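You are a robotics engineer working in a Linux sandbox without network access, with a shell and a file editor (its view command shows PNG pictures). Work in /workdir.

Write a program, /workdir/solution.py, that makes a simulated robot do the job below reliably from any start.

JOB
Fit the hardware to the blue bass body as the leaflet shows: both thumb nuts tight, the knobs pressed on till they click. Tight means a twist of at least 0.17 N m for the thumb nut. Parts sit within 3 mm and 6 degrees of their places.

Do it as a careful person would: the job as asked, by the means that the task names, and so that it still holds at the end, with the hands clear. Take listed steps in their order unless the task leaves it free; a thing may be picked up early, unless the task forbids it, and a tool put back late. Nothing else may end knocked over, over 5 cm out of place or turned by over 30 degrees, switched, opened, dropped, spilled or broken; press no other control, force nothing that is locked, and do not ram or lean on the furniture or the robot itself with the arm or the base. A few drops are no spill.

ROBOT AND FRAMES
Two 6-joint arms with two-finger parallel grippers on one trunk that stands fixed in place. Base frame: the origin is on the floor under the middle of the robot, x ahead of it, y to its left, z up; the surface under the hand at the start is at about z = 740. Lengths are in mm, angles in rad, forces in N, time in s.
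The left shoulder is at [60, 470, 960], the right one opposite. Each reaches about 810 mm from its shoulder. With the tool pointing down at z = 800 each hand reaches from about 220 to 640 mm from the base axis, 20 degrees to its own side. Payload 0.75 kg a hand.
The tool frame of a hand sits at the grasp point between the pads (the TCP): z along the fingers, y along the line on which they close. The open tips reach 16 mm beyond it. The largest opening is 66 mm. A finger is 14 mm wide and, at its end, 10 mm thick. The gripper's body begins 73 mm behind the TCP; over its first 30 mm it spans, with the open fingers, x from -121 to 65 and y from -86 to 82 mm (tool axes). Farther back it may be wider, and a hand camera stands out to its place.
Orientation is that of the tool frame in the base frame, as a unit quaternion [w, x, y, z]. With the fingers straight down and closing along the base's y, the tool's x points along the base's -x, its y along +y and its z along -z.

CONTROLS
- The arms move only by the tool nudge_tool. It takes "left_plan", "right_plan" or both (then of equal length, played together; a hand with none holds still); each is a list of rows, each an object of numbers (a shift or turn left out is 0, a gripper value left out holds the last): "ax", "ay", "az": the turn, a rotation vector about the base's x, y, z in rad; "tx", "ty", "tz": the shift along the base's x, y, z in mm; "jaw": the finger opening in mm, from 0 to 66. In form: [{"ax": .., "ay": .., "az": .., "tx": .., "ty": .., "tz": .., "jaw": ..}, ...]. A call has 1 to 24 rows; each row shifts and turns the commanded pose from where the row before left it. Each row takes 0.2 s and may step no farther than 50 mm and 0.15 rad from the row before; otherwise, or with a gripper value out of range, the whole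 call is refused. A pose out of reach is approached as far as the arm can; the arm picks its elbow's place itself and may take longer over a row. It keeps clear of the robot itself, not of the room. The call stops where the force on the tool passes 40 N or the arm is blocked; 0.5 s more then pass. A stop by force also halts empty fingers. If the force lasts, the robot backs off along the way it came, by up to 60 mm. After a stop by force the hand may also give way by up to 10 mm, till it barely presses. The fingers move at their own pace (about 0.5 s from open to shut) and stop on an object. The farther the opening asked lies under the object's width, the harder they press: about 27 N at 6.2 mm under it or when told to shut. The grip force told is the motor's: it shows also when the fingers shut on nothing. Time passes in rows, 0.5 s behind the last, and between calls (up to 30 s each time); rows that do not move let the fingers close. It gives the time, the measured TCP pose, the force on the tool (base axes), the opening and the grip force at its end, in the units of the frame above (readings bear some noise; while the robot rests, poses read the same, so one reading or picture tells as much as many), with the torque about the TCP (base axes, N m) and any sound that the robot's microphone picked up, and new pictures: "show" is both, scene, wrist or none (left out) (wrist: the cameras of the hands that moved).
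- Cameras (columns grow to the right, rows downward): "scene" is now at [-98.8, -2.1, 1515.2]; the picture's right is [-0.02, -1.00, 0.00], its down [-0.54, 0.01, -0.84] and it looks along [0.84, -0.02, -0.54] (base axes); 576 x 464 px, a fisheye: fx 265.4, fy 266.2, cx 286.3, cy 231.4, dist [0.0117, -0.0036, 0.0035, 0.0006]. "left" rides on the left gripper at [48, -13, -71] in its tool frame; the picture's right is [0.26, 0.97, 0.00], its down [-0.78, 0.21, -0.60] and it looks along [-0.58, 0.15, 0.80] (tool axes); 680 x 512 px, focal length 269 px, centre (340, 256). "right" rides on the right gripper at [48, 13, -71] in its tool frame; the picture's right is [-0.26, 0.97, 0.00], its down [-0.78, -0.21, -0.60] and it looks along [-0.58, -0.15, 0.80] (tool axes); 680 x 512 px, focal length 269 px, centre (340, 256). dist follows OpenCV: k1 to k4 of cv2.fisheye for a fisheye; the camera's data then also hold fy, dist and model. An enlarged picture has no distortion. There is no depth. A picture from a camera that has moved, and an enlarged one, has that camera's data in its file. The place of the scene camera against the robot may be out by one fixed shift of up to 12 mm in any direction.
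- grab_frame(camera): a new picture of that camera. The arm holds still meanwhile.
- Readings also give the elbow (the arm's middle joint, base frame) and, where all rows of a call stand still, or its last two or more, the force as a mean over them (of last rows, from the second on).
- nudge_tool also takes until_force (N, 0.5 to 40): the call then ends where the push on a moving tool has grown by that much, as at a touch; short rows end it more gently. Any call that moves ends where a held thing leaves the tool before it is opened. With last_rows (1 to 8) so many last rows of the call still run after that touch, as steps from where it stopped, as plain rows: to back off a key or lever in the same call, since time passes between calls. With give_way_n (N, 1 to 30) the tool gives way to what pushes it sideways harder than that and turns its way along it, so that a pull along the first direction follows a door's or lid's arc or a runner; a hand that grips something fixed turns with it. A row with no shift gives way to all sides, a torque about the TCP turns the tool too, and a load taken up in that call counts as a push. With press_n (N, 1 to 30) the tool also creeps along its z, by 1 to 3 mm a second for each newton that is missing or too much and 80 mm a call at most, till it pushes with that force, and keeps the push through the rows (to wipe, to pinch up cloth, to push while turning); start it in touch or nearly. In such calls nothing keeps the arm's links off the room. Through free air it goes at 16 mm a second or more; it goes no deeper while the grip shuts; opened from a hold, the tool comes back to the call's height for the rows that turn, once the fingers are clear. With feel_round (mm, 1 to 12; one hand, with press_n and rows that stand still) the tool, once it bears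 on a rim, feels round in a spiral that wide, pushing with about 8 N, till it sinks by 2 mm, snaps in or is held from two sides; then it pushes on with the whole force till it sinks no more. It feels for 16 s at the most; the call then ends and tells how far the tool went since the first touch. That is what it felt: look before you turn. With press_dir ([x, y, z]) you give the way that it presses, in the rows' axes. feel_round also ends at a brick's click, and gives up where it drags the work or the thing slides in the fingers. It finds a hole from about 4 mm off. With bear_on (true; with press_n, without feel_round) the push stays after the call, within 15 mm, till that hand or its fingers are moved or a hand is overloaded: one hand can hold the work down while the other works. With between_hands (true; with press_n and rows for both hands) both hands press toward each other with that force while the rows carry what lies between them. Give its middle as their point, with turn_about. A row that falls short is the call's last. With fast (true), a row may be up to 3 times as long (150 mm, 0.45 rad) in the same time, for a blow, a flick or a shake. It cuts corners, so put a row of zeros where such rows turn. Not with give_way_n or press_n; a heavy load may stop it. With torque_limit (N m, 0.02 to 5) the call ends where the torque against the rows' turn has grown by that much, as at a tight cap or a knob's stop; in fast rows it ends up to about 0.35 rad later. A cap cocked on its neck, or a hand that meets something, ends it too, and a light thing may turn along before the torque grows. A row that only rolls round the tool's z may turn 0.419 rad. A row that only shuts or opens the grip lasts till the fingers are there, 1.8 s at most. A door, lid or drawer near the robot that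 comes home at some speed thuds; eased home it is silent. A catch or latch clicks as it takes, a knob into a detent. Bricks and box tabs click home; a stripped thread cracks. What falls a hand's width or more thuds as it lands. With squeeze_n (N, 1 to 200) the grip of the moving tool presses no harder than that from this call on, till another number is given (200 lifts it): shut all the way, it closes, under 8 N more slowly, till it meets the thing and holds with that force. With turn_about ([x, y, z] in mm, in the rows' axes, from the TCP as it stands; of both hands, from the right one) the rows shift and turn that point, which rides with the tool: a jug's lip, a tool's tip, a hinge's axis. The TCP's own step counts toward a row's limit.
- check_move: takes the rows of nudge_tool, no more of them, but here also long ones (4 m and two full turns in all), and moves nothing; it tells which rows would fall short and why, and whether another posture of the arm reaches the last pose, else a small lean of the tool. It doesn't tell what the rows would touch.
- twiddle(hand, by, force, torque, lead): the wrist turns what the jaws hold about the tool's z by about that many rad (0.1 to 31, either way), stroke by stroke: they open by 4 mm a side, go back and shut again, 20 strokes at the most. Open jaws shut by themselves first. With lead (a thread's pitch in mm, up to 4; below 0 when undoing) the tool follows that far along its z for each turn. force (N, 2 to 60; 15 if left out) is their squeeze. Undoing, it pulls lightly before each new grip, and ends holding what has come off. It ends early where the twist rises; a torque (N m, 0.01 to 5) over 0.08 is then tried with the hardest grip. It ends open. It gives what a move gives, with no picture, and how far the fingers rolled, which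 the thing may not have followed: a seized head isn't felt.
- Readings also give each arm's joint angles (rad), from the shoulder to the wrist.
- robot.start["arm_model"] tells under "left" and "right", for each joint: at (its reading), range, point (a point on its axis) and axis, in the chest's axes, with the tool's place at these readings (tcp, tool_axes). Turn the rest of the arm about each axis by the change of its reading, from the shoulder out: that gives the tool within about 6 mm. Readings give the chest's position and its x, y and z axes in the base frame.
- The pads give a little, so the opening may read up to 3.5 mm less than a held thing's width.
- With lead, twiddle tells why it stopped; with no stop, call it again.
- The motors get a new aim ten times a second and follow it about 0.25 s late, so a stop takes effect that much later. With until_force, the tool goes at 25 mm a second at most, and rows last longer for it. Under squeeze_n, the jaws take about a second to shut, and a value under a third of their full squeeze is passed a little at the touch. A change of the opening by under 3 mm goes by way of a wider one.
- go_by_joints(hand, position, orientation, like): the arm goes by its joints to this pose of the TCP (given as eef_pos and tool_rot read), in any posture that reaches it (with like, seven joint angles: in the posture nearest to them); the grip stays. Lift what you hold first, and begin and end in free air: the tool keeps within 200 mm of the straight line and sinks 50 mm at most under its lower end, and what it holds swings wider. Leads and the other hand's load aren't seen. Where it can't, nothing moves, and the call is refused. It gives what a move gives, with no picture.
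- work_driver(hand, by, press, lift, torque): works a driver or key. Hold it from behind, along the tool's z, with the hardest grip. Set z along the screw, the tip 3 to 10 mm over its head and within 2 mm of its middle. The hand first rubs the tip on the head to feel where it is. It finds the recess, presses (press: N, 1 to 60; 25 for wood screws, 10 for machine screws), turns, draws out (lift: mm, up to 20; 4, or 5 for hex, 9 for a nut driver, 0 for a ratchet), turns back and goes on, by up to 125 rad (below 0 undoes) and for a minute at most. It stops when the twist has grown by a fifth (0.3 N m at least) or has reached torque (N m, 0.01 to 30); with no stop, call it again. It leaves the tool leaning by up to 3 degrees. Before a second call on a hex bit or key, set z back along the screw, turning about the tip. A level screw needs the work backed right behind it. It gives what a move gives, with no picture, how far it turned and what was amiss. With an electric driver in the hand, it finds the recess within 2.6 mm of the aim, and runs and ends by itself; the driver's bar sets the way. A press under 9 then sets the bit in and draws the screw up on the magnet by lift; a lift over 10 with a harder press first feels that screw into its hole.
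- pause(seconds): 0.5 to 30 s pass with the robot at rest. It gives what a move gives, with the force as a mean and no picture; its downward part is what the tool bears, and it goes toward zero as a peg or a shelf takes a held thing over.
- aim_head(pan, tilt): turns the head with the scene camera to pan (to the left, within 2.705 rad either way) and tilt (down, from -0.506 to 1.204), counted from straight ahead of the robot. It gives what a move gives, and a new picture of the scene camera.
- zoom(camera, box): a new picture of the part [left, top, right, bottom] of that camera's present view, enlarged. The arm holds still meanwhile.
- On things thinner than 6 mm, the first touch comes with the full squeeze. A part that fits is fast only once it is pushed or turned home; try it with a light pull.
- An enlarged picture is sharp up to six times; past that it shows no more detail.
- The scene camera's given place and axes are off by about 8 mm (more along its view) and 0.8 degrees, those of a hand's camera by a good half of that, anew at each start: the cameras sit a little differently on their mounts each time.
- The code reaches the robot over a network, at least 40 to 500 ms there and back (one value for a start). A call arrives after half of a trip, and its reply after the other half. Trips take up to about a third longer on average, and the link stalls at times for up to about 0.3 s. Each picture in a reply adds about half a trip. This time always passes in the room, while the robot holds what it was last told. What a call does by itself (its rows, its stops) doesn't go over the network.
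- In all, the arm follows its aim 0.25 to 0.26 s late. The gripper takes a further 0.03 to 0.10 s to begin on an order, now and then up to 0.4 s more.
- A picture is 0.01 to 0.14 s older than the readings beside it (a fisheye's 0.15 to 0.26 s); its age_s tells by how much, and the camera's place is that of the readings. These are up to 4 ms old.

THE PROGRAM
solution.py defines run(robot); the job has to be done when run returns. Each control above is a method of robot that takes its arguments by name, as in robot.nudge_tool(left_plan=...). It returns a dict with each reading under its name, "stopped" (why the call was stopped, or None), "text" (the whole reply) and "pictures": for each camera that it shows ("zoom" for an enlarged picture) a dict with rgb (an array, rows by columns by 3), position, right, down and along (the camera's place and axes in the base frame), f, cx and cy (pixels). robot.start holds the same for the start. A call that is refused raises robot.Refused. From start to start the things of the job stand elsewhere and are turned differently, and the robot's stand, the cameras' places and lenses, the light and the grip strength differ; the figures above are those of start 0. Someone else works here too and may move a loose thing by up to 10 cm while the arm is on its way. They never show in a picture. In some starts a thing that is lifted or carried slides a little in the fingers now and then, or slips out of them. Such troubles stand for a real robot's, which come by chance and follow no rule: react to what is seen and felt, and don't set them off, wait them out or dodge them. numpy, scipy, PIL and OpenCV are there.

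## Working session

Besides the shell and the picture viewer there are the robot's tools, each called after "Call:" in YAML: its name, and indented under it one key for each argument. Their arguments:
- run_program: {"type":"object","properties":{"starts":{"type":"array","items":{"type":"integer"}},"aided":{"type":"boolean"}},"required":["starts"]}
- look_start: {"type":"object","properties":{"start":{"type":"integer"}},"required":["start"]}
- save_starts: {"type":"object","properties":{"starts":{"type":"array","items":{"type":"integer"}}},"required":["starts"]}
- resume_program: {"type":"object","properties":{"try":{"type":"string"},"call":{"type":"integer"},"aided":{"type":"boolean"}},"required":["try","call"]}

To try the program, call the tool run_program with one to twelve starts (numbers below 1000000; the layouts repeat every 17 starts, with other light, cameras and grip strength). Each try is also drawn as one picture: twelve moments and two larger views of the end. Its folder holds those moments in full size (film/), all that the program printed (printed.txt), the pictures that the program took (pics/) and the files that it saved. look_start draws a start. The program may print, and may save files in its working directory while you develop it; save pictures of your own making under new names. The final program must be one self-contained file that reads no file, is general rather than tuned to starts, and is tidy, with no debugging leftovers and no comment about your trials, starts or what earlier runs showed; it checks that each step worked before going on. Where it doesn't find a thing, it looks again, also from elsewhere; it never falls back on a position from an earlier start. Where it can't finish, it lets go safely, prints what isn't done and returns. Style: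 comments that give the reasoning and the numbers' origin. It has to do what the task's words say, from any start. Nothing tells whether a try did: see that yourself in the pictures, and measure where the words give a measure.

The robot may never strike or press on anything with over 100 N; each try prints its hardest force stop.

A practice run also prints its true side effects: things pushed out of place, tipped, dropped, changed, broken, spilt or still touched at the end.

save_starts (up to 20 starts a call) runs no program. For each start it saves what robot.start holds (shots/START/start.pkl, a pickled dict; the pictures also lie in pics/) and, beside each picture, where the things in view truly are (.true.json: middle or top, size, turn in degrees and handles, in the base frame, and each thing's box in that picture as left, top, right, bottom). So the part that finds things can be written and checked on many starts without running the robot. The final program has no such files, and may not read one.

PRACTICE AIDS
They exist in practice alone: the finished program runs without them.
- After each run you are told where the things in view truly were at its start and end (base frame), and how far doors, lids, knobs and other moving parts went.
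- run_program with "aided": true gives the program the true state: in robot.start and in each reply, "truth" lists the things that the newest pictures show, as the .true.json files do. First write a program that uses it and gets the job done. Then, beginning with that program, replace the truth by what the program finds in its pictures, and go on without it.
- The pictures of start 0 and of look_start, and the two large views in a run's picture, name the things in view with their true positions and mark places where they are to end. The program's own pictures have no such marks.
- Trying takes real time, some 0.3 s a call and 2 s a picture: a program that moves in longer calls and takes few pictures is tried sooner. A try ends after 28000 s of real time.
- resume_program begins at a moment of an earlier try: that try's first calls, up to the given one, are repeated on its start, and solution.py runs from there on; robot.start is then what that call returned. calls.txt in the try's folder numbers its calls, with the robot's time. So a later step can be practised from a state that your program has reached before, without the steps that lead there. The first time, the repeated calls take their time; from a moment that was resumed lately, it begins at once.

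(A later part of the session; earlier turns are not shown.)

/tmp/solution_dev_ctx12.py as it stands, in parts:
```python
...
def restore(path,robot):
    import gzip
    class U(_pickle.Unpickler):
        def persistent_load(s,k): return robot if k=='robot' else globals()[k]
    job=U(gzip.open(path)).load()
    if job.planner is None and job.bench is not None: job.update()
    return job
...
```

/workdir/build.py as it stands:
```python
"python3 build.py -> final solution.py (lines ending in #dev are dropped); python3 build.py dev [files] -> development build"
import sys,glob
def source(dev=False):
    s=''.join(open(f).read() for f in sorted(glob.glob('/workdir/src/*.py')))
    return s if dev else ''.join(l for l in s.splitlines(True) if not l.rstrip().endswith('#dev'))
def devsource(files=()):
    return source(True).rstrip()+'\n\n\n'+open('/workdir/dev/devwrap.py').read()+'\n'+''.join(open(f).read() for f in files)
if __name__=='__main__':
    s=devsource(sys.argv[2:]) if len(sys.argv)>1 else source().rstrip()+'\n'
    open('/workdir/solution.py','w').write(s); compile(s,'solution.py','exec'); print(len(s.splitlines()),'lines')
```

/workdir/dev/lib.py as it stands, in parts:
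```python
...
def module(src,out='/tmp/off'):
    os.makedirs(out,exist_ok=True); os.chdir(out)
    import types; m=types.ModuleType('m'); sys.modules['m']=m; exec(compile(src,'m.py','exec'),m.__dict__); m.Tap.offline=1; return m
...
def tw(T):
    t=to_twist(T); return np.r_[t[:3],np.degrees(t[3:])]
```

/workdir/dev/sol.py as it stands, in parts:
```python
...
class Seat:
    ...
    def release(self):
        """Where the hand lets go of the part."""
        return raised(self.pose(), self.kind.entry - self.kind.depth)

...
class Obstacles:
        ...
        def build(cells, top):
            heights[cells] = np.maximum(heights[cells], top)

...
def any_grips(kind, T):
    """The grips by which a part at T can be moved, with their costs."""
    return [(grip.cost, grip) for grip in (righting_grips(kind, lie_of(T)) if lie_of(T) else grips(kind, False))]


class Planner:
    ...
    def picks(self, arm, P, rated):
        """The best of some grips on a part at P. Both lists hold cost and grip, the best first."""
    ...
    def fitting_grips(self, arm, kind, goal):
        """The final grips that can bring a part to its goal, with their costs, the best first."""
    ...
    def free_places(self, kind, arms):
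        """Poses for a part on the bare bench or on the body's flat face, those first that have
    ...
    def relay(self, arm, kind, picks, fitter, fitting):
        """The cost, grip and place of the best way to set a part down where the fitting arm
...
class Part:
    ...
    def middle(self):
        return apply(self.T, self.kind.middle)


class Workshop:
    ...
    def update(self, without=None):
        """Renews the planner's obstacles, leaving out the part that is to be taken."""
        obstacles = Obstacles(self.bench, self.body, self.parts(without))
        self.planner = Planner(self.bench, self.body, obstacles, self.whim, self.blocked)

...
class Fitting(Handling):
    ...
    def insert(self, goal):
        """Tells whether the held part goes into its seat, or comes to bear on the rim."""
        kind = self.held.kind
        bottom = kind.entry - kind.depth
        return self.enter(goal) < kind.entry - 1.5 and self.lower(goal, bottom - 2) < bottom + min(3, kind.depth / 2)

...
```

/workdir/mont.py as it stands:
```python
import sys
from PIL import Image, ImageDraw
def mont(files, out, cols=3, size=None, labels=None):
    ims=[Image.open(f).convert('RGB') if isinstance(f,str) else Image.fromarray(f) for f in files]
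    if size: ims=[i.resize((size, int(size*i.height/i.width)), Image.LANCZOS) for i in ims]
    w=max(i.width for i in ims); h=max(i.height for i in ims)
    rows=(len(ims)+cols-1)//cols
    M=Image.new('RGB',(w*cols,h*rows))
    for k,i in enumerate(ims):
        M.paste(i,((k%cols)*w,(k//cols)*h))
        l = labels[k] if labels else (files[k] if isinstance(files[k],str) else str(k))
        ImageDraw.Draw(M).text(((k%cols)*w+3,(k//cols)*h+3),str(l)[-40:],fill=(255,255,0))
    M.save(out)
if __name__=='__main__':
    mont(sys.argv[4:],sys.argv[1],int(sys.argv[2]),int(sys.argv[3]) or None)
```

```bash
cd /workdir && cat src/80_job.py
```

```text
# ---------------------------------------------------------------------------
# Getting to know the bench, and finding the parts on it
# ---------------------------------------------------------------------------

class Part:
    """A part that lies about at T or, once it has an arm and a grip, lies at T in that hand."""

    def __init__(self, kind, T):
        self.kind, self.T = kind, T
        self.arm = self.grip = None

    def points(self):
        return apply(self.T, self.kind.points)

    def middle(self):
        return apply(self.T, self.kind.middle)


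class Workshop:
    """What is known of the bench, the body and the parts, and the ways to look at them."""

    # Poses for the survey: x, distance from the middle line, heading toward the arm's own
    # side, tilt. They keep the hand between the shoulders, where no wall can stand, and well
    # above all that stands on the bench. The last is where the arm waits.
    SURVEY = [(300, 110, 0, -10), (440, 130, -20, 5), (530, 260, -30, 5), (530, 420, 0, 0),
              (430, 440, 90, -10), (400, 440, -90, -15), (310, 400, 0, -10)]
    SURVEY_HEIGHT = 280.0

    def __init__(self, robot):
        self.rig = Rig(robot)
        self.seats, self.loose, self.held = leaflet(), [], None
        self.body = self.bench = self.planner = None
        self.whim, self.blocked, self.mapped = 0.0, [], False

    def waiting_pose(self, arm, station=-1):
        x, y, heading, tilt = self.SURVEY[station]
        side = np.sign(arm.shoulder[1])
        return pose((x, side * y, BENCH + self.SURVEY_HEIGHT), tool_axes(side * np.radians(heading), np.radians(tilt)))

    def park(self, arm):
        if self.planner is None:
            self.rig.follow(arm, [arm.joints_for(self.waiting_pose(arm))], OPEN)
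        elif np.linalg.norm(arm.tool()[:3, 3] - self.waiting_pose(arm)[:3, 3]) > 40:
            self.travel(arm, self.waiting_pose(arm))

    def survey(self, shift=(0, 0)):
        """Looks over the whole bench with both hands and maps it anew."""
        views = []
        for arm in self.rig.arms:
            self.park(arm)
        for arm in self.rig.arms:
            for station in range(len(self.SURVEY)):
                q = arm.joints_for(flat_pose(*shift) @ self.waiting_pose(arm, station), easy=False)
                if q is not None:
                    self.rig.follow(arm, [q], OPEN)
                    views.append(self.rig.look(arm))
        body, agreement = find_body([view for view in views if view.arm is self.rig.right], BENCH + BODY_HEIGHT)
        note("body", tw(body), agreement)  #dev
        if agreement < 0.3:
            raise Trouble("the body is not in sight")
        if self.body is None:
            self.calibrate(body)
            for view in views:
                view.camera = view.arm.tool(view.q) @ view.arm.mount
                self.rig.hide_fingers(view.arm, view)
        elif not self.mapped:
            self.body = raised(body, self.body[2, 3] - body[2, 3])
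        self.bench, self.mapped = Bench(views, self.body, [part.points() for part in self.loose]), True
        self.update()
        drawmap(self.bench)  #dev

    def calibrate(self, body):
        calibration, pockets = Calibration(self.rig.arms, body), Shape(marks=[pocket_edges(p) for p in POCKETS])
        for arm in self.rig.arms[::-1]:
            stations, seen, jaws = self.stations(arm, calibration.body, pockets), 0, [30, OPEN]
            while stations and (seen < 6 or jaws and seen < 12):
                # The nearest view comes first, then always the one that tells most.
                telling = [(seen > 0) * np.linalg.slogdet(calibration.uncertainty(arm, q))[1] - 6 * np.log(distance)
                           for q, distance in stations]
                q, distance = stations.pop(int(np.argmax(telling)))
                self.rig.follow(arm, [q], OPEN)
                cov = calibration.uncertainty(arm, arm.q)
                margin = 15 + 2 * np.sqrt(cov.diagonal().max())
                view = self.rig.look(arm, apply(calibration.body, pockets.points), margin)
                fit = Fit([view], pockets, calibration.body, cov)
                note("body", len(stations), distance, fit.support, fit.count, tw(inverse(calibration.body) @ fit.T)); draw(fit, [view], "body")  #dev
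                if fit.support > 0.75 and fit.count > 100:
                    calibration.add(arm, view.q, view.camera, fit)
                    seen += 1
                if jaws and self.sight_fingers(arm, jaws[0], calibration):
                    jaws.pop(0)
            self.park(arm)
            note("offsets", np.degrees(arm.offsets), tw(inverse(arm.given_mount) @ arm.mount), calibration.body[:3, 3])  #dev
            if seen < 4 or len(jaws) > 1:
                raise Trouble("the cameras can't be calibrated")
        self.body = calibration.body

    def sight_fingers(self, arm, jaw, calibration):
        """The fingertips tell where the camera sits, if they stand out from what is behind them."""
        if jaw != OPEN:
            self.rig.set_jaw(arm, jaw)
        fingers = finger_edges(arm.width)
        view = self.rig.look(arm, apply(arm.tool(), fingers.points), 8, mask=False)
        view.camera = arm.mount
        fit = Fit([view], fingers, np.eye(4), calibration.uncertainty(arm, None))
        note("finger", fit.support, tw(fit.T)); draw(fit, [view], "finger")  #dev
        if fit.support > 0.9:
            calibration.add(arm, None, view.camera, fit)
        return fit.support > 0.9

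    def stations(self, arm, body, pockets):
        """Postures over the near side of the bench that have most of the pockets in sight."""
        view, found = View(self.rig.lenses[arm.side], arm.mount), []
        self.rig.hide_fingers(arm, view)
        points = apply(body, pockets.points[::4])
        bearing = np.arctan2(*(points.mean(0) - arm.shoulder)[1::-1])
        for swing, reach, height in corners((-0.3, 0, 0.3), (330, 440, 540), (130, 220)):
            position = apply(flat_pose(*arm.shoulder[:2], body[2, 3], bearing + swing), (reach, 0, height))
            if position[0] > points[:, 0].mean() + 40 or abs(position[1]) > 450:
                continue
            for turn, tilt, _ in np.radians(corners((0, 45, -45, 90, -90, 140, -140), (-20, 5, 30, 45), [0])):
                T = pose(position, tool_axes(bearing + turn, tilt))
                q = arm.joints_for(T) if view.shows(apply(inverse(T), points)).mean() > 0.75 else None
                if q is not None:
                    found.append((q, np.linalg.norm(apply(T, arm.mount[:3, 3]) - points.mean(0))))
        return found

    def fitted(self):
        return [seat for seat in self.seats if seat.part is not None]

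    def parts(self, without=None):
        """The kinds and poses of the parts that are known to lie about or on the body."""
        loose = [(part.kind, part.T) for part in self.loose if part is not without]
        return loose + [(seat.kind, self.body @ seat.part) for seat in self.fitted()]

    def update(self, without=None):
        """Renews the planner's obstacles, leaving out the part that is to be taken."""
        obstacles = Obstacles(self.bench, self.body, self.parts(without))
        self.planner = Planner(self.bench, self.body, obstacles, self.whim, self.blocked)

    def travel(self, arm, T):
        """Takes the hand to T, open unless it holds a part, while the other arm waits aside."""
        for other in self.rig.arms:
            if other is not arm and not np.allclose(T, self.waiting_pose(arm)):
                self.park(other)
        holding = self.held is not None and self.held.arm is arm
        points = [HAND, finger_points(arm.width), self.held.points()] if holding else [HAND, finger_points(OPEN)]
        self.rig.follow(arm, self.planner.route(arm, T, np.vstack(points)), None if holding else OPEN)

    def nearer_arm(self, point):
        """The right arm does the fitting, so it is preferred by 100 mm."""
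        left, right = (np.linalg.norm(point[:2] - arm.shoulder[:2]) for arm in self.rig.arms)
        return self.rig.arms[int(right - 100 < left)]

    def lacking(self):
        """The kinds of which more are still to be fitted than are known to lie about."""
        wanted, known = [seat.kind for seat in self.seats if seat.part is None], [part.kind for part in self.loose]
        return [kind for kind in dict.fromkeys(wanted) if wanted.count(kind) > known.count(kind)]

    def take_stock(self):
        """Has a close look at the spots that may be parts, the fair matches first."""
        waiting = sorted(self.bench.spots, key=lambda spot: spot.middle[1])
        for limit in (1.0, 1.8):
            for spot in list(waiting):
                if any(spot.unlike(kind) < limit for kind in self.lacking()):
                    waiting.remove(spot)
                    with contextlib.suppress(Trouble):  # what is missed here is searched for when its turn comes
                        self.inspect(spot, [kind for kind in self.lacking() if spot.unlike(kind) < 3])

    def inspect(self, spot, kinds):
        """Notes the part on a spot, if it is of one of these kinds and stands upright."""
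        arm, length = self.nearer_arm(spot.middle), max(kind.size[0] for kind in kinds)
        T = next(self.planner.viewpoints(arm, spot.middle, 150 + 0.5 * length), None)
        if T is None:
            return
        self.travel(arm, T)
        view = self.rig.look(arm, spot.middle + turned([(length / 2, 0), (length / 2, 20)]), 12)
        fits = []
        for kind in kinds:
            # The footprint of a small part tells little about its turn.
            turns = {SADDLE: range(0, 180, 30), BATTERY: (0, 25, -25, 180, 205, 155)}.get(kind)
            for turn in np.radians(turns or (0, 180)[:1 + (kind.turns == 1)]):
                guess = flat_pose(*spot.middle, spot.yaw + turn) @ kind.resting(np.eye(4))
                fits.append((Fit([view], kind.shape, guess, kind.doubt(guess, 6, 1.5, 0.5, 10 if turns else 5)), kind))
        fit, kind = max(fits, key=lambda pair: pair[0].support)
        note("inspect", kind.name, arm.side, "%.1f" % spot.unlike(kind), {k.name: round(max(float(f.support) for f, j in fits if j is k), 2) for k in kinds}, fit.count, tw(fit.T)); draw(fit, [view], "inspect_" + kind.name)  #dev
        if fit.support > 0.6:
            self.adopt(Part(kind, flat_pose(*fit.T[:2, 3], spot.middle[2], yaw_of(fit.T))))

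    def adopt(self, part):
        self.bench.take(part.points())
        self.loose.append(part)
        self.update()

    @staticmethod
    def convincing(fit):
        return fit.support > 0.5 and fit.count > 20

    @staticmethod
    def likelier(near, far):
        """Of two fits, the one that was allowed farther from the guess has to explain clearly more."""
        return far if far.support > near.support + 0.08 and far.count > near.count + 5 else near

    def held_pieces(self, arm):
        return [apply(arm.tool() @ self.held.T, piece) for piece in self.held.kind.shape.pieces] if self.held else []

    def landmarks(self):
        """The body as it looks by now: its empty pockets and the parts fitted so far."""
        taken = [seat.pose()[:2, 3] for seat in self.seats if seat.filled]
        marks = [pocket_edges(pocket) for pocket in POCKETS
                 if not any(np.allclose(xy, pocket[:2], atol=5) for xy in taken)]
        pieces, screens = [], []
        for seat in self.seats:
            if seat.part is not None and seat.kind in (PICKUP, REST):
                marks.append(moved(seat.part, seat.kind.shape.marks))
            if seat.filled:
                outlined = seat.part is not None and seat.kind in (REST, PLATE)
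                (pieces if outlined else screens).extend(apply(seat.known(), piece) for piece in seat.kind.shape.pieces)
        return Shape(pieces, marks, 2.5, screens)

    def outlooks(self, arm, target, distance, count):
        """Some viewpoints for a place on the body. If they can, they have its landmarks in sight too,
        for without these the camera's place is known to 2 mm only."""
        landmarks = self.landmarks()

        def oriented(T):
            view = View(self.rig.lenses[arm.side], T @ arm.mount)
            self.rig.hide_fingers(arm, view)
            return len(landmarks.edges(view, self.body)) > 80

        poses = list(itertools.islice(self.planner.viewpoints(arm, target, distance), 3 * count))
        if not poses:
            raise Trouble("it can't be looked at")
        return (list(filter(oriented, poses)) or poses)[:count]

    def sight_body(self, arm):
        """Finds the body anew from where the hand is. That follows any shift of it, and takes
        up what the calibration has left of the arm's errors in this posture."""
        view, landmarks = self.rig.look(arm), self.landmarks()
        for piece in self.held_pieces(arm) + [part.points() for part in self.loose]:
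            view.hide(piece, 4)
        if len(landmarks.edges(view, self.body)) < 40:
            return self.body
        for cov in (spread((1.5, 1.5, 0.8), (0.25, 0.25, 0.5)), spread((8, 8, 0.8), (0.25, 0.25, 3))):
            fit = Fit([view], landmarks, self.body, cov)
            note("landmarks", fit.support, fit.count, tw(inverse(self.body) @ fit.T), "sd", deg6(np.sqrt(np.diag(fit.cov)))); draw(fit, [view], "landmarks")  #dev
            if fit.support > 0.6:
                self.body = flat_pose(*fit.T[:2, 3], self.body[2, 3], yaw_of(fit.T))
                return fit.T
        self.mapped = False
        raise Trouble("the body is not where it was")

    def seat_view(self, arm, body, seat):
        """An enlarged view of a seat, in the body's frame, with the parts round it masked."""
        T = body @ seat.pose()
        view = self.rig.look(arm, apply(T, seat.kind.points), 10)
        others = [apply(body @ other.part, piece)
                  for other in self.fitted() if other is not seat for piece in other.kind.shape.pieces]
        higher = [piece for piece in others if piece[:, 2].max() > apply(T, seat.kind.middle)[2]]
        for piece in higher + self.held_pieces(arm):
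            view.hide(piece, 2)
        view.camera = inverse(body) @ view.camera
        return view

    @staticmethod
    def fit_seated(views, kind, guess, doubt):
        """Fits a part in its seat, of which nothing shows from 4 mm under the body's face down."""
        shape = Shape(kind.shape.pieces, [kind.shape.marks], kind.shape.step, floor=-guess[2, 3] - 4)
        fit = Fit(views, shape, guess, kind.doubt(guess, *doubt))
        note("seated", kind.name, fit.support, fit.count, tw(inverse(guess) @ fit.T), "sd", deg6(np.sqrt(np.diag(fit.cov)))); draw(fit, views, "seat_" + kind.name)  #dev
        return fit

    def sight_fitted(self, arm, body, seat, doubt):
        """Finds a fitted part anew from where the hand is."""
        return self.fit_seated([self.seat_view(arm, body, seat)], seat.kind, seat.part, doubt)
```

```bash
cd /workdir && cat src/82_search.py src/90_run.py
```

```text
# ---------------------------------------------------------------------------
# Finding a part again that has been dropped or moved
# ---------------------------------------------------------------------------

SCAN = 54.0  # a part is looked for this far to either side of where it is thought to be


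class Searching(Workshop):
    def __init__(self, robot):
        super().__init__(robot)
        self.reference = []  # the overview from before a part was last reached for
        self.last_seen = []  # the points at which a part was lost sight of

    def overview(self):
        """Two views of the body and the bench beside it, always from the same postures."""
        arm, views = self.rig.right, []
        for station in (0, -1):
            self.travel(arm, self.waiting_pose(arm, station))
            views.append(self.rig.look(arm))
        return views

    def height_at(self, kind, point):
        """The height of the middle of a part that lies about there."""
        return self.planner.obstacles.floor(point + ring(0, 0, 0, 8)) + kind.middle[2]

    def changes(self, kind):
        """The points at which the overview has changed by about the size of such a part."""
        grid, level, found = self.bench.grid, self.body[2, 3], []
        for pair in zip(self.reference, self.overview()):
            before, after = (np.log(grid.seen(view, view.smooth, level) + 12) for view in pair)
            both = np.all([ndimage.binary_erosion(grid.seen(view, view.open, level), iterations=2) for view in pair], 0)
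            both &= np.linalg.norm(grid.xy - pair[1].camera[:2, 3], axis=2) < 420
            after -= np.median((after - before)[both], 0)
            # The two views differ by a few millimetres, so a cell is compared with its neighbours too.
            step = np.maximum(after - ndimage.maximum_filter(before, (3, 3, 1)),
                              ndimage.minimum_filter(before, (3, 3, 1)) - after)
            changed = ndimage.binary_opening(both & (step.max(2) > 0.15), np.ones((2, 2)))
            labels, count = ndimage.label(ndimage.binary_dilation(changed, iterations=2))
            for k in range(1, count + 1):
                xy = grid.xy[changed & (labels == k)]
                share = len(xy) * grid.cell ** 2 / kind.size[:2].prod()
                point = Spot(xy, level, None).middle
                pixel = pair[1].project(point)[0]
                for _ in range(2):
                    point = pair[1].on_level(pixel, self.height_at(kind, point))
                known = any(abs(point - other)[:2].max() < 20 for other in self.last_seen)
                if share > 0.12 and self.bench.margin(point) > 8 and not known:
                    found.append((abs(np.log(share)), point))
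            drawdiff(pair, step, changed)  #dev
        note("changes", [(round(float(c), 2), p.round()) for c, p in found])  #dev
        return [point for _, point in sorted(found, key=lambda pair: pair[0])]

    def views_of(self, kind, point):
        """Enlarged views of the place round a point, from up to three sides."""
        arm, radius = self.nearer_arm(point), np.linalg.norm(kind.size) / 2
        poses = list(itertools.islice(self.planner.viewpoints(arm, point, 165 + radius), 14))
        sights, views = [], []
        for _ in poses[:3]:
            T = max(poses, key=lambda T: min([np.linalg.norm(T[:3, :3] @ GAZE - sight) for sight in sights] or [0]))
            sights.append(T[:3, :3] @ GAZE)
            self.travel(arm, T)
            views.append(self.rig.look(arm, point + ring(0, 0, 0, radius), SCAN))
        keep("locate", kind, point, views, self)  #dev
        return views

    def scan(self, kind, lie, point, view):
        """Slides and turns the edges of a part that lies so over the view, round a point. Gives
        the four poses that match best, none of them near a better one."""
        radius = np.linalg.norm(kind.size) / 2
        step = 1.5 + 0.05 * radius
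        edges = edge_map(view, 0.6 * step * view.f / view.project(point)[1])
        # The outline of a small part changes with the line of sight, so it is drawn anew for each patch.
        strips = np.array_split(np.arange(-SCAN, SCAN + 1, step), round(7 / step))
        patches = [corners(xs, ys, [0]) for xs in strips for ys in strips]
        turns, found, best = kind.turns if lie in (0, 5) else 1, [], []
        for yaw in np.arange(0, 2 * np.pi / turns, 1.4 * step / radius) if turns else [0]:
            lying = flat_pose(*point[:2], 0, yaw) @ kind.resting(LIES[lie])
            under = apply(lying, kind.points[::len(kind.points) // 12])
            for shifts in patches:
                shifts[:, 2] = self.planner.obstacles.floor(under + shifts[:, None])
                scores = slide(view, edges, kind.shape, lying, shifts)
                found.append((scores.max(), pose(shifts[scores.argmax()]) @ lying))
        for _, T in sorted(found, key=lambda option: -option[0]):
            if len(best) < 4 and all(abs(apply(T - other, kind.points)).max() > 3 * step for other in best):
                best.append(T)
        return best

    def match(self, kind, point, views):
        """Tries every way that such a part may lie near a point. Gives the best match: the edge
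        samples found less those missed, their share, the pose."""
        lies = [0, 1, 5] + [2] * (kind.turns == 1) + [3] * (kind is SADDLE)
        guesses = [T for view in views[:2] for lie in lies for T in self.scan(kind, lie, point, view)]
        trials = self.rank(kind, views, guesses, (2 + 0.03 * kind.size[0], 4, 6, 6))
        # A wrong way up often finds the outline sooner than the right one, which has more to
        # match. So the best of each way gets a second go, and so does the winner, turned over.
        turns = np.pi * np.array([(1, 0, 0), (0, 1, 0), (0, 0, 1), (0.5, 0, 0), (-0.5, 0, 0)])
        guesses = list({lie_of(T): T for _, _, T in trials[::-1]}.values())
        for doubt in ((4, 5, 5, 5), (1.5, 2, 2, 2)):
            guesses += [trials[0][2] @ turn_about(kind.middle, turn) for turn in turns]
            trials = self.rank(kind, views, guesses, doubt)[:4]
            guesses = [T for _, _, T in trials]
        found, missed, T = trials[0]
        note("located", kind.name, found, missed, "lie", lie_of(T), tw(T), [(a - b, lie_of(c)) for a, b, c in trials[1:]])  #dev
        for k, view in enumerate(views): draw(Fit([view], kind.shape, T, spread(.7, .5)), [view], "locate%d" % k)  #dev
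        return found - missed, found / (found + missed + 10), Fit(views, kind.shape, T, kind.doubt(T, 1, 2, 1, 1)).T

    @staticmethod
    def rank(kind, views, guesses, doubt):
        """Fits the guesses to one view after another, as the camera's place errs by a millimetre
        in each. Gives the edge samples found and missed, and the pose, of the best ones."""
        trials = [(0, 0, T, kind.doubt(T, *doubt)) for T in guesses]
        for view in views:
            fits = [(Fit([view], kind.shape, T, cov), found, missed) for found, missed, T, cov in trials]
            trials = [(found + fit.count, missed + fit.missed, fit.T, fit.cov + kind.doubt(fit.T, 1, 1, 1, 1))
                      for fit, found, missed in fits]
            trials = sorted(trials, key=lambda trial: trial[1] - trial[0])[:12]
        return [trial[:3] for trial in trials]

    def settled(self, kind, T):
        """A part that is seen about flat on the bench or on the body's face is taken to lie just so."""
        up = (T @ inverse(LIES[lie_of(T)]))[:3, 2]
        flat = turn_about(apply(T, kind.middle), np.cross(up, (0, 0, 1))) @ T
        rise = min(np.array([self.bench.level, self.body[2, 3]]) - apply(flat, kind.points)[:, 2].min(), key=abs)
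        return raised(flat, rise) if lean_of(T) < 4 and abs(rise) < 3.5 else T

    def credible(self, kind, T):
        """Whether a part can lie at T: over the bench, not in the air and not inside something."""
        middle = apply(T, kind.middle)
        lowest = self.planner.obstacles.floor(apply(T, kind.points), 30)
        return self.bench.margin(middle) > 4 and lowest < middle[2] < self.body[2, 3] + 45

    def pick_out(self, kind, points):
        """Looks round some points for a part of this kind that isn't known yet; notes the best
        match. Where the part is, about 0.8 of its edges are found; where it isn't, seldom over 0.6."""
        known = [T for other, T in self.parts() if other is kind]
        points, visited, matches = iter(points), [], []
        while len(visited) < 7 and (point := next(points, None)) is not None:
            point = np.r_[point[:2], self.height_at(kind, point)]
            views = [] if any(abs(point - other)[:2].max() < 20 for other in visited) else self.views_of(kind, point)
            if not views:
                continue
            visited.append(point)
            for view, T, piece in itertools.product(views, known, kind.shape.pieces):
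                view.hide(apply(T, piece), 6)
            score, support, T = self.match(kind, point, views)
            if self.credible(kind, T):
                if support > 0.62:
                    matches.append((support, T))
                if support > 0.5:  # what lay at the rim of the views is worth a look of its own
                    points = itertools.chain([apply(T, kind.middle)], points)
                if support > 0.75 and score > 60:
                    break
        if matches:
            self.adopt(Part(kind, self.settled(kind, max(matches, key=lambda match: match[0])[1])))
        return bool(matches)

    def leads(self, kind):
        yield self.last_seen[0]
        yield from self.changes(kind)[:3]
        yield from self.last_seen[1:]

    def search(self, kind):
        """Looks where the part was last and where things have changed; then at what stands on
        the bench, the new things first; then all over the body."""
        self.update()
        found = self.last_seen and self.pick_out(kind, self.leads(kind))
        if not found:
            earlier = self.bench
            self.survey(RANDOM.uniform(-25, 25, 2) * (self.whim > 1))
            spots = [spot for spot in self.bench.spots if spot.unlike(kind) < 3]
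            spots.sort(key=lambda spot: spot.unlike(kind) + self.whim * RANDOM.random())
            found = self.pick_out(kind, self.bench.newcomers(earlier, kind)[:2] + [spot.middle for spot in spots])
        if not found and self.whim > 0:
            points = apply(self.body, corners((-100, 0, 100), (-85, 10, 105, 200), [0]))
            found = self.pick_out(kind, RANDOM.permutation(points))
        if not found:
            raise Trouble(f"no {kind.name} is to be found")
        self.last_seen = []


# ---------------------------------------------------------------------------
# The job
# ---------------------------------------------------------------------------

class Job(Fitting):
    ATTEMPTS = 12

    def work(self):
        self.persist("bench", self.prepare)
        note("lacking", [kind.name for kind in self.lacking()]); checkpoint(self, "surveyed")  #dev
        self.assemble()

    def prepare(self):
        self.survey(RANDOM.uniform(-25, 25, 2) * (self.whim > 0))
        self.take_stock()

    def assemble(self):
        for _ in range(len(self.seats) + 6):
            seat = next((seat for seat in self.seats if seat.part is None), None)
            if seat is None:
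                return
            self.persist(seat.kind.name, self.complete, seat)
            checkpoint(self, "done " + seat.kind.name)  #dev
            if seat.kind in (SADDLE, KNOB) and all(other.filled for other in self.seats if other.kind is seat.kind):
                self.persist("body", self.review)

    def persist(self, name, step, *arguments):
        for attempt in range(self.ATTEMPTS):
            self.whim = min(attempt, 3)
            try:
                return step(*arguments)
            except Trouble as trouble:
                print(f"The {name}: {trouble}.")
                note("TROUBLE", name, trouble)  #dev
                self.back_off()
                checkpoint(self, "backed off")  #dev
        raise Trouble(f"gave up on the {name}")

    def complete(self, seat):
        self.update()
        if self.held:
            self.put_away()
        if not self.mapped:
            self.survey()
        self.work_on(seat)

    def work_on(self, seat):
        for _ in range(6):
            if seat.filled:
                return self.verify(seat)
            if self.last_seen or not any(part.kind is seat.kind for part in self.loose):
                self.search(seat.kind)
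            for part in self.loose:
                T = inverse(self.body) @ part.T
                if part.kind is seat.kind and seat.holds(T):
                    self.loose.remove(part)
                    seat.filled = True
                    return self.verify(seat, T)
            self.reference = self.overview()
            self.fetch(seat)
            if self.held:
                self.fit(seat)
        raise Trouble("it doesn't come to lie where the right hand can take it")

    def verify(self, seat, seen=None):
        """Makes sure of a part that lies on its seat, and tightens it if it is a nut. A knob
        that has clicked needs no look, and a tight nut only for its height."""
        T = seat.pose() if seat.kind is KNOB and seat.fast else self.examine(seat, seen)
        note("RESULT", seat.kind.name, None if T is None else tw(inverse(seat.pose()) @ T))  #dev
        if not seat.fast and (T is None or not seat.holds(T)):
            self.vacate(seat, T)
            raise Trouble("it isn't seen in its place")
        if seat.kind is NUT:
            if not seat.fast:
                self.tighten(seat)
            T = self.examine(seat, seat.pose())
            note("RESULT", seat.kind.name, tw(inverse(seat.pose()) @ T))  #dev
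            if (T - seat.pose())[2, 3] > 3:
                seat.fast = False
                raise Trouble("it has stuck above its seat")
        seat.part = T
        self.update()

    def vacate(self, seat, T):
        """The seat's part is loose again: at T in the body's frame, or nobody knows where."""
        if any(other.base is seat and other.filled for other in self.seats):
            raise Trouble("it isn't seen in its place, and other parts sit on it")
        seat.filled = False
        if T is None:
            self.last_seen = [apply(self.body @ seat.pose(), seat.kind.middle)]
        else:
            self.adopt(Part(seat.kind, self.body @ T))
            if seat.kind is SADDLE:
                self.unseat(seat, self.loose[-1])

    def unseat(self, seat, part):
        """Takes a saddle that perches on a rib off again. There is room only for the upright
        grip that set it in, a little higher so that the fingers clear the bridge's wall."""
        arm, goal = self.rig.right, self.body @ raised(seat.pose(), 3)
        self.update(without=part)
        for _, grip in self.planner.fitting_grips(arm, SADDLE, goal)[:1]:
            place = self.planner.placing(arm, SADDLE, grip, goal)[1]
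            lean = -np.arcsin((inverse(place) @ part.T)[1, 2])
            start = inverse(self.body) @ place @ grip.T
            self.travel(arm, hovering(self.body @ start))
            T = self.sight_body(arm) @ start
            self.descend(arm, T, 15, grip.opening)
            self.grasp(arm, part, grip, T)
            part.T = part.T @ turn_about(SADDLE.middle, (lean, 0, 0))

    def review(self):
        """Looks once more at the parts that merely lie in their seats, since the fingers have
        worked beside them. One that seems out of place counts as still to be done."""
        arm = self.rig.right
        if not self.mapped:
            self.survey()
        for kind in (SADDLE, PICKUP, REST, PLATE):
            seats = [seat for seat in self.fitted() if seat.kind is kind]
            if seats:
                middle = np.mean([apply(self.body @ seat.part, kind.middle) for seat in seats], 0)
                self.travel(arm, self.outlooks(arm, middle, 170, 5)[0])
                body = self.sight_body(arm)
                fits = [self.sight_fitted(arm, body, seat, doubt=(1, 0.5, 1, 1.5)) for seat in seats]
                for seat in [seat for seat, fit in zip(seats, fits) if fit.support < 0.7 or not seat.holds(fit.T)]:
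                    T = self.examine(seat)
                    note("REVIEW", kind.name, None if T is None else tw(inverse(seat.pose()) @ T))  #dev
                    if T is None or not seat.holds(T):
                        seat.part = None

    def back_off(self):
        """Gets the hands clear after a trouble, and notes where a part has been lost."""
        if self.held and not self.gripping():
            self.last_seen.insert(0, apply(self.held.arm.tool(), self.held.middle()))
            self.held = None
        for arm in self.rig.arms:
            with contextlib.suppress(Trouble):
                if arm.width < OPEN - 3 and not (self.held and self.held.arm is arm):
                    self.rig.set_jaw(arm, min(OPEN, arm.width + 8), squeeze_n=FULL)
            with contextlib.suppress(Trouble):
                if self.body is not None and arm.tool()[2, 3] < self.body[2, 3] + 60:
                    self.rig.lift(arm, 35)

    def leave(self):
        """Sets down what is still held and takes the hands away."""
        if self.held:
            with contextlib.suppress(Trouble):
                self.put_away()
        for arm in self.rig.arms:
            with contextlib.suppress(Trouble):
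                self.park(arm)


def run(robot):
    job = Job(robot)
    try:
        job.work()
    except Trouble as trouble:
        print(f"Stopped: {trouble}.")
        job.back_off()
    job.leave()
    undone = [seat.kind.name for seat in job.seats if seat.part is None]
    print("Not fitted: " + ", ".join(undone) + "." if undone else "All parts are fitted.")
```

```bash
cd /workdir && ls runs | tail -20; ls runs/036_start112 runs/036_start112/pics | head -30; cat runs/036_start112/printed.txt | head -40; cat dev/t127.py; cat dev/lib.py
```

```text
031_start103
032_start103
033_start104
033_start105
033_start106
033_start107
033_start108
033_start109
033_start110
033_start111
034_start102
035_start100
036_start112
036_start113
036_start114
036_start115
036_start116
036_start117
036_start118
036_start119
runs/036_start112:
calls.txt
film
film.png
pics
printed.txt
solution.py

runs/036_start112/pics:
000_left.json
000_left.png
000_right.json
000_right.png
000_scene.json
000_scene.png
005_left.json
005_left.png
007_left.json
007_left.png
009_left.json
009_left.png
012_left.json
012_left.png
014_left.json
014_left.png
018_left.json
018_left.png
020_left.json
020_left.png
023_right.json
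The saddle: stopped in row 8 (right hand): the held thing left the tool; the commanded pose is now the measured one.
The saddle: stopped in row 1 (right hand): the held thing left the tool; the commanded pose is now the measured one.
The saddle: stopped in row 7 (right hand): the held thing left the tool; the commanded pose is now the measured one.
The pickup: it doesn't come to lie where the right hand can take it.
The pickup: the pickup can be neither gripped nor pushed.
The pickup: the pickup can be neither gripped nor pushed.
The pickup: the pickup can be neither gripped nor pushed.
The pickup: the pickup can be neither gripped nor pushed.
The pickup: the pickup can be neither gripped nor pushed.
The pickup: the pickup can be neither gripped nor pushed.
The pickup: the pickup can be neither gripped nor pushed.
The pickup: the pickup can be neither gripped nor pushed.
The pickup: the pickup can be neither gripped nor pushed.
The pickup: the pickup can be neither gripped nor pushed.
The pickup: the pickup can be neither gripped nor pushed.
Stopped: gave up on the pickup.
Not fitted: pickup, thumb rest, battery, control plate, knob, knob, knob.
import sys,time,re; sys.path.insert(0,'/workdir/dev')
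from lib import *
m=module(build.devsource([])); os.chdir('/workdir')
for run in sys.argv[1:]:
    fs=sorted(glob.glob(f'runs/{run}/ckpt/*.pkl'))
    if not fs: print(run,'none'); continue
    J=m.restore(fs[0],None); J.blocked=[]; J.whim=0
    for a in J.rig.arms: a.limits[3],a.limits[4,0]=(-1.6,1.6),.15
    part=min((p for p in J.loose if p.kind is m.PICKUP),key=lambda p:np.hypot(*(p.middle()[:2]-(460,311))))
    J.loose=[p for p in J.loose if p is part or p.kind not in (m.SADDLE,m.PICKUP)]
    J.update(without=part); pl=J.planner; arm=J.rig.left
    p=pl.picks(arm,part.T,m.any_grips(m.PICKUP,part.T))
    print(run,part.middle(),len(p),[(round(c,1),round(np.degrees(g.tilt)),round(pl.obstacles.around(m.apply(part.T@g.start,m.HAND)))) for c,g in p[:4]])
    if p:
        fitting=pl.fitting_grips(J.rig.right,m.PICKUP,J.body@J.seats[8].release()); print(' relay',pl.relay(arm,m.PICKUP,p,J.rig.right,fitting)[0],len(fitting))
import sys; sys.path.insert(0,'/workdir'); sys.path.insert(0,'/workdir/dev')
import build, pickle, glob, json, os
from PIL import Image
from mont import mont
open('/workdir/dev/sol.py','w').write(build.source())
from sol import *
np.set_printoptions(precision=2,suppress=True,linewidth=170)
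def load(f):
    f=f.replace('.png','').replace('.json','')
    d=json.load(open(f+'.json')); d={k:(np.array(v) if isinstance(v,list) else v) for k,v in d.items()}
    d['rgb']=np.array(Image.open(f+'.png').convert('RGB')); d['name']=f
    return d
def save(im,f='/workdir/pics/m.png'): Image.fromarray(im).save(f)
def bright(im,g=.6): return (255*(im/255.)**g).astype(np.uint8)
def oldrun(run):
    "start dict and list of (camera, picture, readings, tag) of an exploration run"
    L=pickle.load(open(f'/workdir/runs/{run}/log.pkl','rb')); st=dict(L[0][2])
    st['pictures']={c:load(f'/workdir/runs/{run}/pics/000_{c}') for c in('left','right','scene')}
    fs=[f for f in sorted(glob.glob(f'/workdir/runs/{run}/pics/*.png')) if not os.path.basename(f).startswith('000')]
    E=[e for e in L[1:] if e[3]]; assert len(E)==len(fs),(len(E),len(fs))
    return st,[(e[1].get('camera','scene'),load(f),e[2],e[4]) for e,f in zip(E,fs)]
def overlay(fit,views,k=0,g=.6):
    im=bright(views[k].rgb,g).copy(); im[views[k].open==0]=(im[views[k].open==0]*.6+[40,0,40]).astype(np.uint8)
    if fit.count:
        p=fit.profiles
        for u,m,v in zip(p.pixels,fit.matched,p.view_of):
            if v==k: cv2.circle(im,tuple((u*16).round().astype(int)),16,(0,255,0) if m else (255,0,0),-1,cv2.LINE_AA,4)
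    return im
def rectify(view,T,xr,yr,z,s,step=None):
    X,Y=np.meshgrid(np.arange(xr[0],xr[1],1/s),np.arange(yr[1],yr[0],-1/s))
    im=sample(view.rgb,view.project(apply(T,np.stack([X,Y,np.full_like(X,z)],-1)))[0],cv2.INTER_CUBIC).copy()
    if step:
        for x in np.arange(np.ceil(xr[0]/step)*step,xr[1],step):
            c=int(round((x-xr[0])*s)); im[::4,c:c+1]=(255,255,0); cv2.putText(im,'%g'%x,(c,10),0,.35,(0,255,255))
        for y in np.arange(np.ceil(yr[0]/step)*step,yr[1],step):
            r=int(round((yr[1]-y)*s)); im[r:r+1,::4]=(255,255,0); cv2.putText(im,'%g'%y,(0,r),0,.35,(0,255,255))
    return im
def plot(series,f='/workdir/pics/m.png',w=1700,h=190):
    "series: list of panels, each a list of 1-d arrays"
    cols=[(255,80,80),(80,255,80),(90,160,255),(255,255,0),(255,0,255)]; out=[]
    for panel in series:
        im=np.zeros((h,w,3),np.uint8); lo=min(np.nanmin(a) for a in panel); hi=max(np.nanmax(a) for a in panel)+1e-9
        st=10**np.floor(np.log10((hi-lo)/2)); st*=2 if (hi-lo)/st>10 else 1
        Y=lambda v:int(h-6-(v-lo)/(hi-lo)*(h-12))
        for g in np.arange(np.ceil(lo/st)*st,hi,st): im[Y(g)]=50; cv2.putText(im,'%g'%round(g,4),(0,Y(g)+4),0,.35,(200,200,200))
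        for a,c in zip(panel,cols):
            p=[(int(35+k*(w-45)/max(1,len(a)-1)),Y(v)) for k,v in enumerate(a) if v==v]
            cv2.polylines(im,[np.array(p)],False,c,1,cv2.LINE_AA)
            for u in p: cv2.circle(im,u,2,c,-1)
        im[-1]=200; out.append(im)
    save(np.vstack(out),f)
def newrun(run):
    "calls of a run made with devwrap, pictures filled in lazily by pics()"
    L=pickle.load(open(f'/workdir/runs/{run}/log.pkl','rb'))
    fs=sorted(glob.glob(f'/workdir/runs/{run}/pics/*.png'),key=lambda f:int(os.path.basename(f).split('_')[0]))
    first=[f for f in fs if os.path.basename(f).startswith('000_')]; fs=[f for f in fs if f not in first]
    for c in L[0][2]['pictures']: L[0][2]['pictures'][c]['rgb']=np.zeros((512,680,3),np.uint8)
    E=[p for e in L[1:] for p in e[2]['pictures'].values()]
    if len(E)!=len(fs): print('pictures',len(E),'files',len(fs))
    for p,f in zip(E,fs): p['file']=f
    return L
def pic(e):
    p=dict(list(e[2]['pictures'].values())[0]); p['rgb']=np.array(Image.open(p['file']).convert('RGB')); return p
class Replay:
    "serves the logged replies of a run in their order"
    class Refused(Exception): pass
    def __init__(s,run,first=0):
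        s.L=newrun(run); s.k=first; s.start=s.L[0][2]
    def __getattr__(s,name):
        if name.startswith('__'): raise AttributeError(name)
        def f(**kw):
            s.k+=1; n,_,r=s.L[s.k]; assert n==name,(s.k,n,name); r=dict(r)
            r['pictures']={c:pic(s.L[s.k]) for c in r['pictures']}; return r
        return f
def module(src,out='/tmp/off'):
    os.makedirs(out,exist_ok=True); os.chdir(out)
    import types; m=types.ModuleType('m'); sys.modules['m']=m; exec(compile(src,'m.py','exec'),m.__dict__); m.Tap.offline=1; return m
def fitsets(pattern='*',tag=None,kind=None):
    out=[]
    for f in sorted(glob.glob(f'/workdir/dev/fits_{pattern}.pkl')):
        for d in pickle.load(open(f,'rb')):
            if (tag is None or d['tag'] in tag) and (kind is None or d['kind']==kind):
                vs=[]
                for v in d['views']:
                    rgb=cv2.imdecode(v['jpg'],1); w=View(dict(rgb=rgb,f=v['f'],cx=v['centre'][0],cy=v['centre'][1]),v['camera']); w.open=np.unpackbits(v['open'])[:w.open.size].reshape(w.open.shape); vs.append(w)
                d['views']=vs; out.append(d)
    return out
_runs={}
def runjob(run):
    "the log of a run and its calibrated job (first checkpoint)"
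    if run not in _runs:
        if 'm' not in sys.modules: module(build.devsource([])); os.chdir('/workdir')
        m=sys.modules['m']; _runs[run]=newrun(run),m.restore(sorted(glob.glob(f'/workdir/runs/{run}/ckpt/*.pkl'))[0],None)
    return _runs[run]
def view_at(run,call,mask=True):
    L,J=runjob(run); arm=getattr(J.rig,L[call][1]['camera']); p=pic(L[call])
    arm.read(next(e[2] for e in L[call::-1] if 'left_eef_pos' in e[2])); q=arm.joints_at(p); v=View(p,arm.tool(q)@arm.mount); v.arm,v.q=arm,q
    if mask: Rig.hide_fingers(arm,v)
    return v
def notes(run,word):
    import re
    return [(int(l[1:l.index(']')]),l[l.index(']')+2:].strip()) for l in open(f'/workdir/runs/{run}/notes.txt',errors='ignore') if l.startswith('[') and re.search(word,l)]
def lastvec(s): return np.array(s[s.rindex('[')+1:s.rindex(']')].split(),float)
def untw(v): return from_twist(np.r_[v[:3],np.radians(v[3:])])
def tw(T):
    t=to_twist(T); return np.r_[t[:3],np.degrees(t[3:])]
```

```bash
cd /workdir && cat > dev/t128.py <<'EOF'
import sys,time,re; sys.path.insert(0,'/workdir/dev')
from lib import *
m=module(build.devsource([])); os.chdir('/workdir')
for run in sys.argv[1:]:
    fs=sorted(glob.glob(f'runs/{run}/ckpt/*.pkl'))
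    if not fs: print(run,'none'); continue
    print([os.path.basename(f) for f in fs])
    J=m.restore(fs[0],None); J.blocked=[]; J.whim=0
    for a in J.rig.arms: a.limits[3],a.limits[4,0]=(-1.6,1.6),.15
    print([(k,s.kind.name) for k,s in enumerate(J.seats)])
    print([(p.kind.name,p.middle().round()) for p in J.loose])
    part=min((p for p in J.loose if p.kind is m.PICKUP),key=lambda p:np.hypot(*(p.middle()[:2]-(460,311))))
    J.loose=[p for p in J.loose if p is part or p.kind not in (m.SADDLE,m.PICKUP,m.BRIDGE,m.NUT)]
    J.update(without=part); pl=J.planner; arm=J.rig.left
    p=pl.picks(arm,part.T,m.any_grips(m.PICKUP,part.T))
    print(run,part.middle(),len(p),[(round(c,1),round(np.degrees(g.tilt))) for c,g in p[:4]])
    for s in J.seats:
      if s.kind is m.PICKUP:
        fitting=pl.fitting_grips(J.rig.right,m.PICKUP,J.body@s.release()); t=time.time(); r=pl.relay(arm,m.PICKUP,p,J.rig.right,fitting); print(' relay',r[0],None if r[2] is None else tw(r[2]),len(fitting),time.time()-t)
    places=list(itertools.islice(pl.free_places(m.PICKUP,(arm,J.rig.right)),3000)); print(len(places),[T[:2,3].round() for T in places[::60]])
EOF
python3 -W ignore dev/t128.py 029_start95 025_start78; grep -n "pickup" runs/029_start95/notes.txt | grep -E "relay|direct|shove" | cut -c1-200;  grep -n "relay\|shove" runs/029_start95/notes.txt | cut -c1-160
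```

```text
['0105.pkl', '0120.pkl', '0136.pkl', '0153.pkl', '0176.pkl', '0245.pkl', '0262.pkl', '0283.pkl', '0327.pkl', '0413.pkl', '0430.pkl', '0500.pkl', '0559.pkl', '0573.pkl', '0610.pkl', '0626.pkl', '0665.pkl', '0684.pkl', '0719.pkl', '0736.pkl', '0777.pkl', '0792.pkl', '0831.pkl', '0849.pkl', '0883.pkl', '0903.pkl', '0916.pkl', '0939.pkl', '0956.pkl', '0974.pkl', '1013.pkl', '1029.pkl', '1044.pkl', '1056.pkl', '1071.pkl', '1079.pkl']
[(0, 'bridge'), (1, 'thumb nut'), (2, 'thumb nut'), (3, 'saddle'), (4, 'saddle'), (5, 'saddle'), (6, 'saddle'), (7, 'pickup'), (8, 'pickup'), (9, 'thumb rest'), (10, 'battery'), (11, 'control plate'), (12, 'knob'), (13, 'knob'), (14, 'knob')]
[('thumb nut', array([ 280., -589.,  748.])), ('knob', array([ 467., -579.,  750.])), ('knob', array([ 421., -529.,  750.])), ('knob', array([ 728., -468.,  750.])), ('control plate', array([ 493., -462.,  756.])), ('bridge', array([ 319., -443.,  748.])), ('battery', array([ 603., -434.,  749.])), ('thumb nut', array([ 251., -271.,  748.])), ('saddle', array([380., 157., 748.])), ('thumb rest', array([575., 173., 748.])), ('saddle', array([491., 185., 748.])), ('saddle', array([624., 240., 748.])), ('pickup', array([309., 280., 753.])), ('saddle', array([403., 297., 748.])), ('pickup', array([468., 309., 753.]))]
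029_start95 [467.79 308.71 753.23] 16 [(np.float64(0.0), 0), (np.float64(0.9), -10), (np.float64(1.6), 0), (np.float64(1.6), 0)]
 relay inf None 10 0.3054690361022949
 relay inf None 10 0.2957005500793457
9 [array([280., -20.])]
['0106.pkl', '0122.pkl', '0142.pkl', '0155.pkl', '0170.pkl', '0197.pkl', '0213.pkl', '0248.pkl', '0311.pkl', '0322.pkl', '0356.pkl', '0378.pkl', '0398.pkl', '0450.pkl', '0670.pkl', '0678.pkl', '0685.pkl', '0716.pkl', '0769.pkl', '0822.pkl', '0831.pkl']
[(0, 'bridge'), (1, 'thumb nut'), (2, 'thumb nut'), (3, 'saddle'), (4, 'saddle'), (5, 'saddle'), (6, 'saddle'), (7, 'pickup'), (8, 'pickup'), (9, 'thumb rest'), (10, 'battery'), (11, 'control plate'), (12, 'knob'), (13, 'knob'), (14, 'knob')]
[('thumb nut', array([ 280., -589.,  748.])), ('knob', array([ 467., -580.,  750.])), ('knob', array([ 421., -529.,  750.])), ('knob', array([ 729., -468.,  750.])), ('control plate', array([ 493., -463.,  756.])), ('bridge', array([ 319., -444.,  748.])), ('battery', array([ 604., -435.,  749.])), ('thumb nut', array([ 250., -271.,  748.])), ('saddle', array([381., 157., 748.])), ('thumb rest', array([576., 174., 748.])), ('saddle', array([492., 185., 748.])), ('saddle', array([625., 240., 748.])), ('pickup', array([310., 280., 753.])), ('saddle', array([403., 296., 748.])), ('pickup', array([469., 309., 753.]))]
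025_start78 [468.76 308.83 753.15] 16 [(np.float64(0.0), 0), (np.float64(0.9), -10), (np.float64(1.6), 0), (np.float64(1.6), 0)]
 relay inf None 10 0.30319809913635254
 relay inf None 10 0.28594326972961426
10 [array([280., -20.])]
324:[746] direct pickup [309.2  279.73 740.73   0.     0.   152.8 ] 0.0 None
332:[767] direct pickup [360.48 -40.21 782.73   0.     0.   -79.89] 0.0 0.0
351:[796] direct pickup [467.79 308.71 740.73   0.     0.    73.91] 0.0 None
359:[816] direct pickup [359.99 -39.78 782.73   0.     0.   -80.05] 0.0 0.0
58:[141] relay right 4.09 4.09 [ 400.   -440.    740.73    0.      0.      0.  ] tilt 10.0 lands 0.0 0
106:[249] relay right 3.05 3.05 [ 400.   -440.    740.73    0.      0.    -90.  ] tilt -35.0 lands 0.0 0
115:[274] relay right 3.19 3.17 [ 420.   -460.    740.73    0.      0.    -90.  ] tilt -35.0 lands 0.0 0
124:[295] relay right 2.63 2.42 [ 400.   -460.    740.73    0.      0.     90.  ] tilt -24.0 lands 0.0 0
175:[418] relay left 2.67 0.0 [280.     0.   740.73   0.     0.   -80.  ] tilt 0.0 lands 0.0 0
186:[455] relay left 14.72 6.12 [340.     0.   782.73   0.     0.   -80.  ] tilt -24.0 lands 108.0 2
195:[485] relay left 12.88 6.63 [ 360.      0.    782.73    0.      0.   -140.  ] tilt -35.0 lands 95.0 4
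204:[512] relay left 13.47 6.68 [360.     0.   782.73   0.     0.    40.  ] tilt -35.0 lands 95.0 3
233:[577] relay left 4.0 0.0 [280.     0.   740.73   0.     0.   100.  ] tilt 0.0 lands 0.0 0
262:[631] relay left 5.71 1.5 [280.     0.   740.73   0.     0.   100.  ] tilt 10.0 lands 0.0 0
291:[688] relay left 4.0 0.0 [280.     0.   740.73   0.     0.   100.  ] tilt 0.0 lands 0.0 0
325:[746] relay left 1.82 0.0 [360.   -40.   782.73   0.     0.   -80.  ] tilt -10.0 lands 0.0 0
352:[796] relay left 1.82 0.0 [360.   -40.   782.73   0.     0.   -80.  ] tilt -10.0 lands 0.0 0
379:[853] relay left 1.4 1.29 [360.   -20.   782.73   0.     0.    80.  ] tilt -10.0 lands 0.0 0
451:[978] relay right 3.02 3.02 [ 460.   -420.    740.73    0.      0.   -120.  ] tilt 33.0 lands 0.0 0
```

```bash
cd /workdir && wc -l runs/036_start112/calls.txt && grep -n "left" runs/036_start112/calls.txt | sed -n 1,400p | cut -c1-110 | awk -F: '$1>330' | head -90
```

```text
1096 runs/036_start112/calls.txt
```

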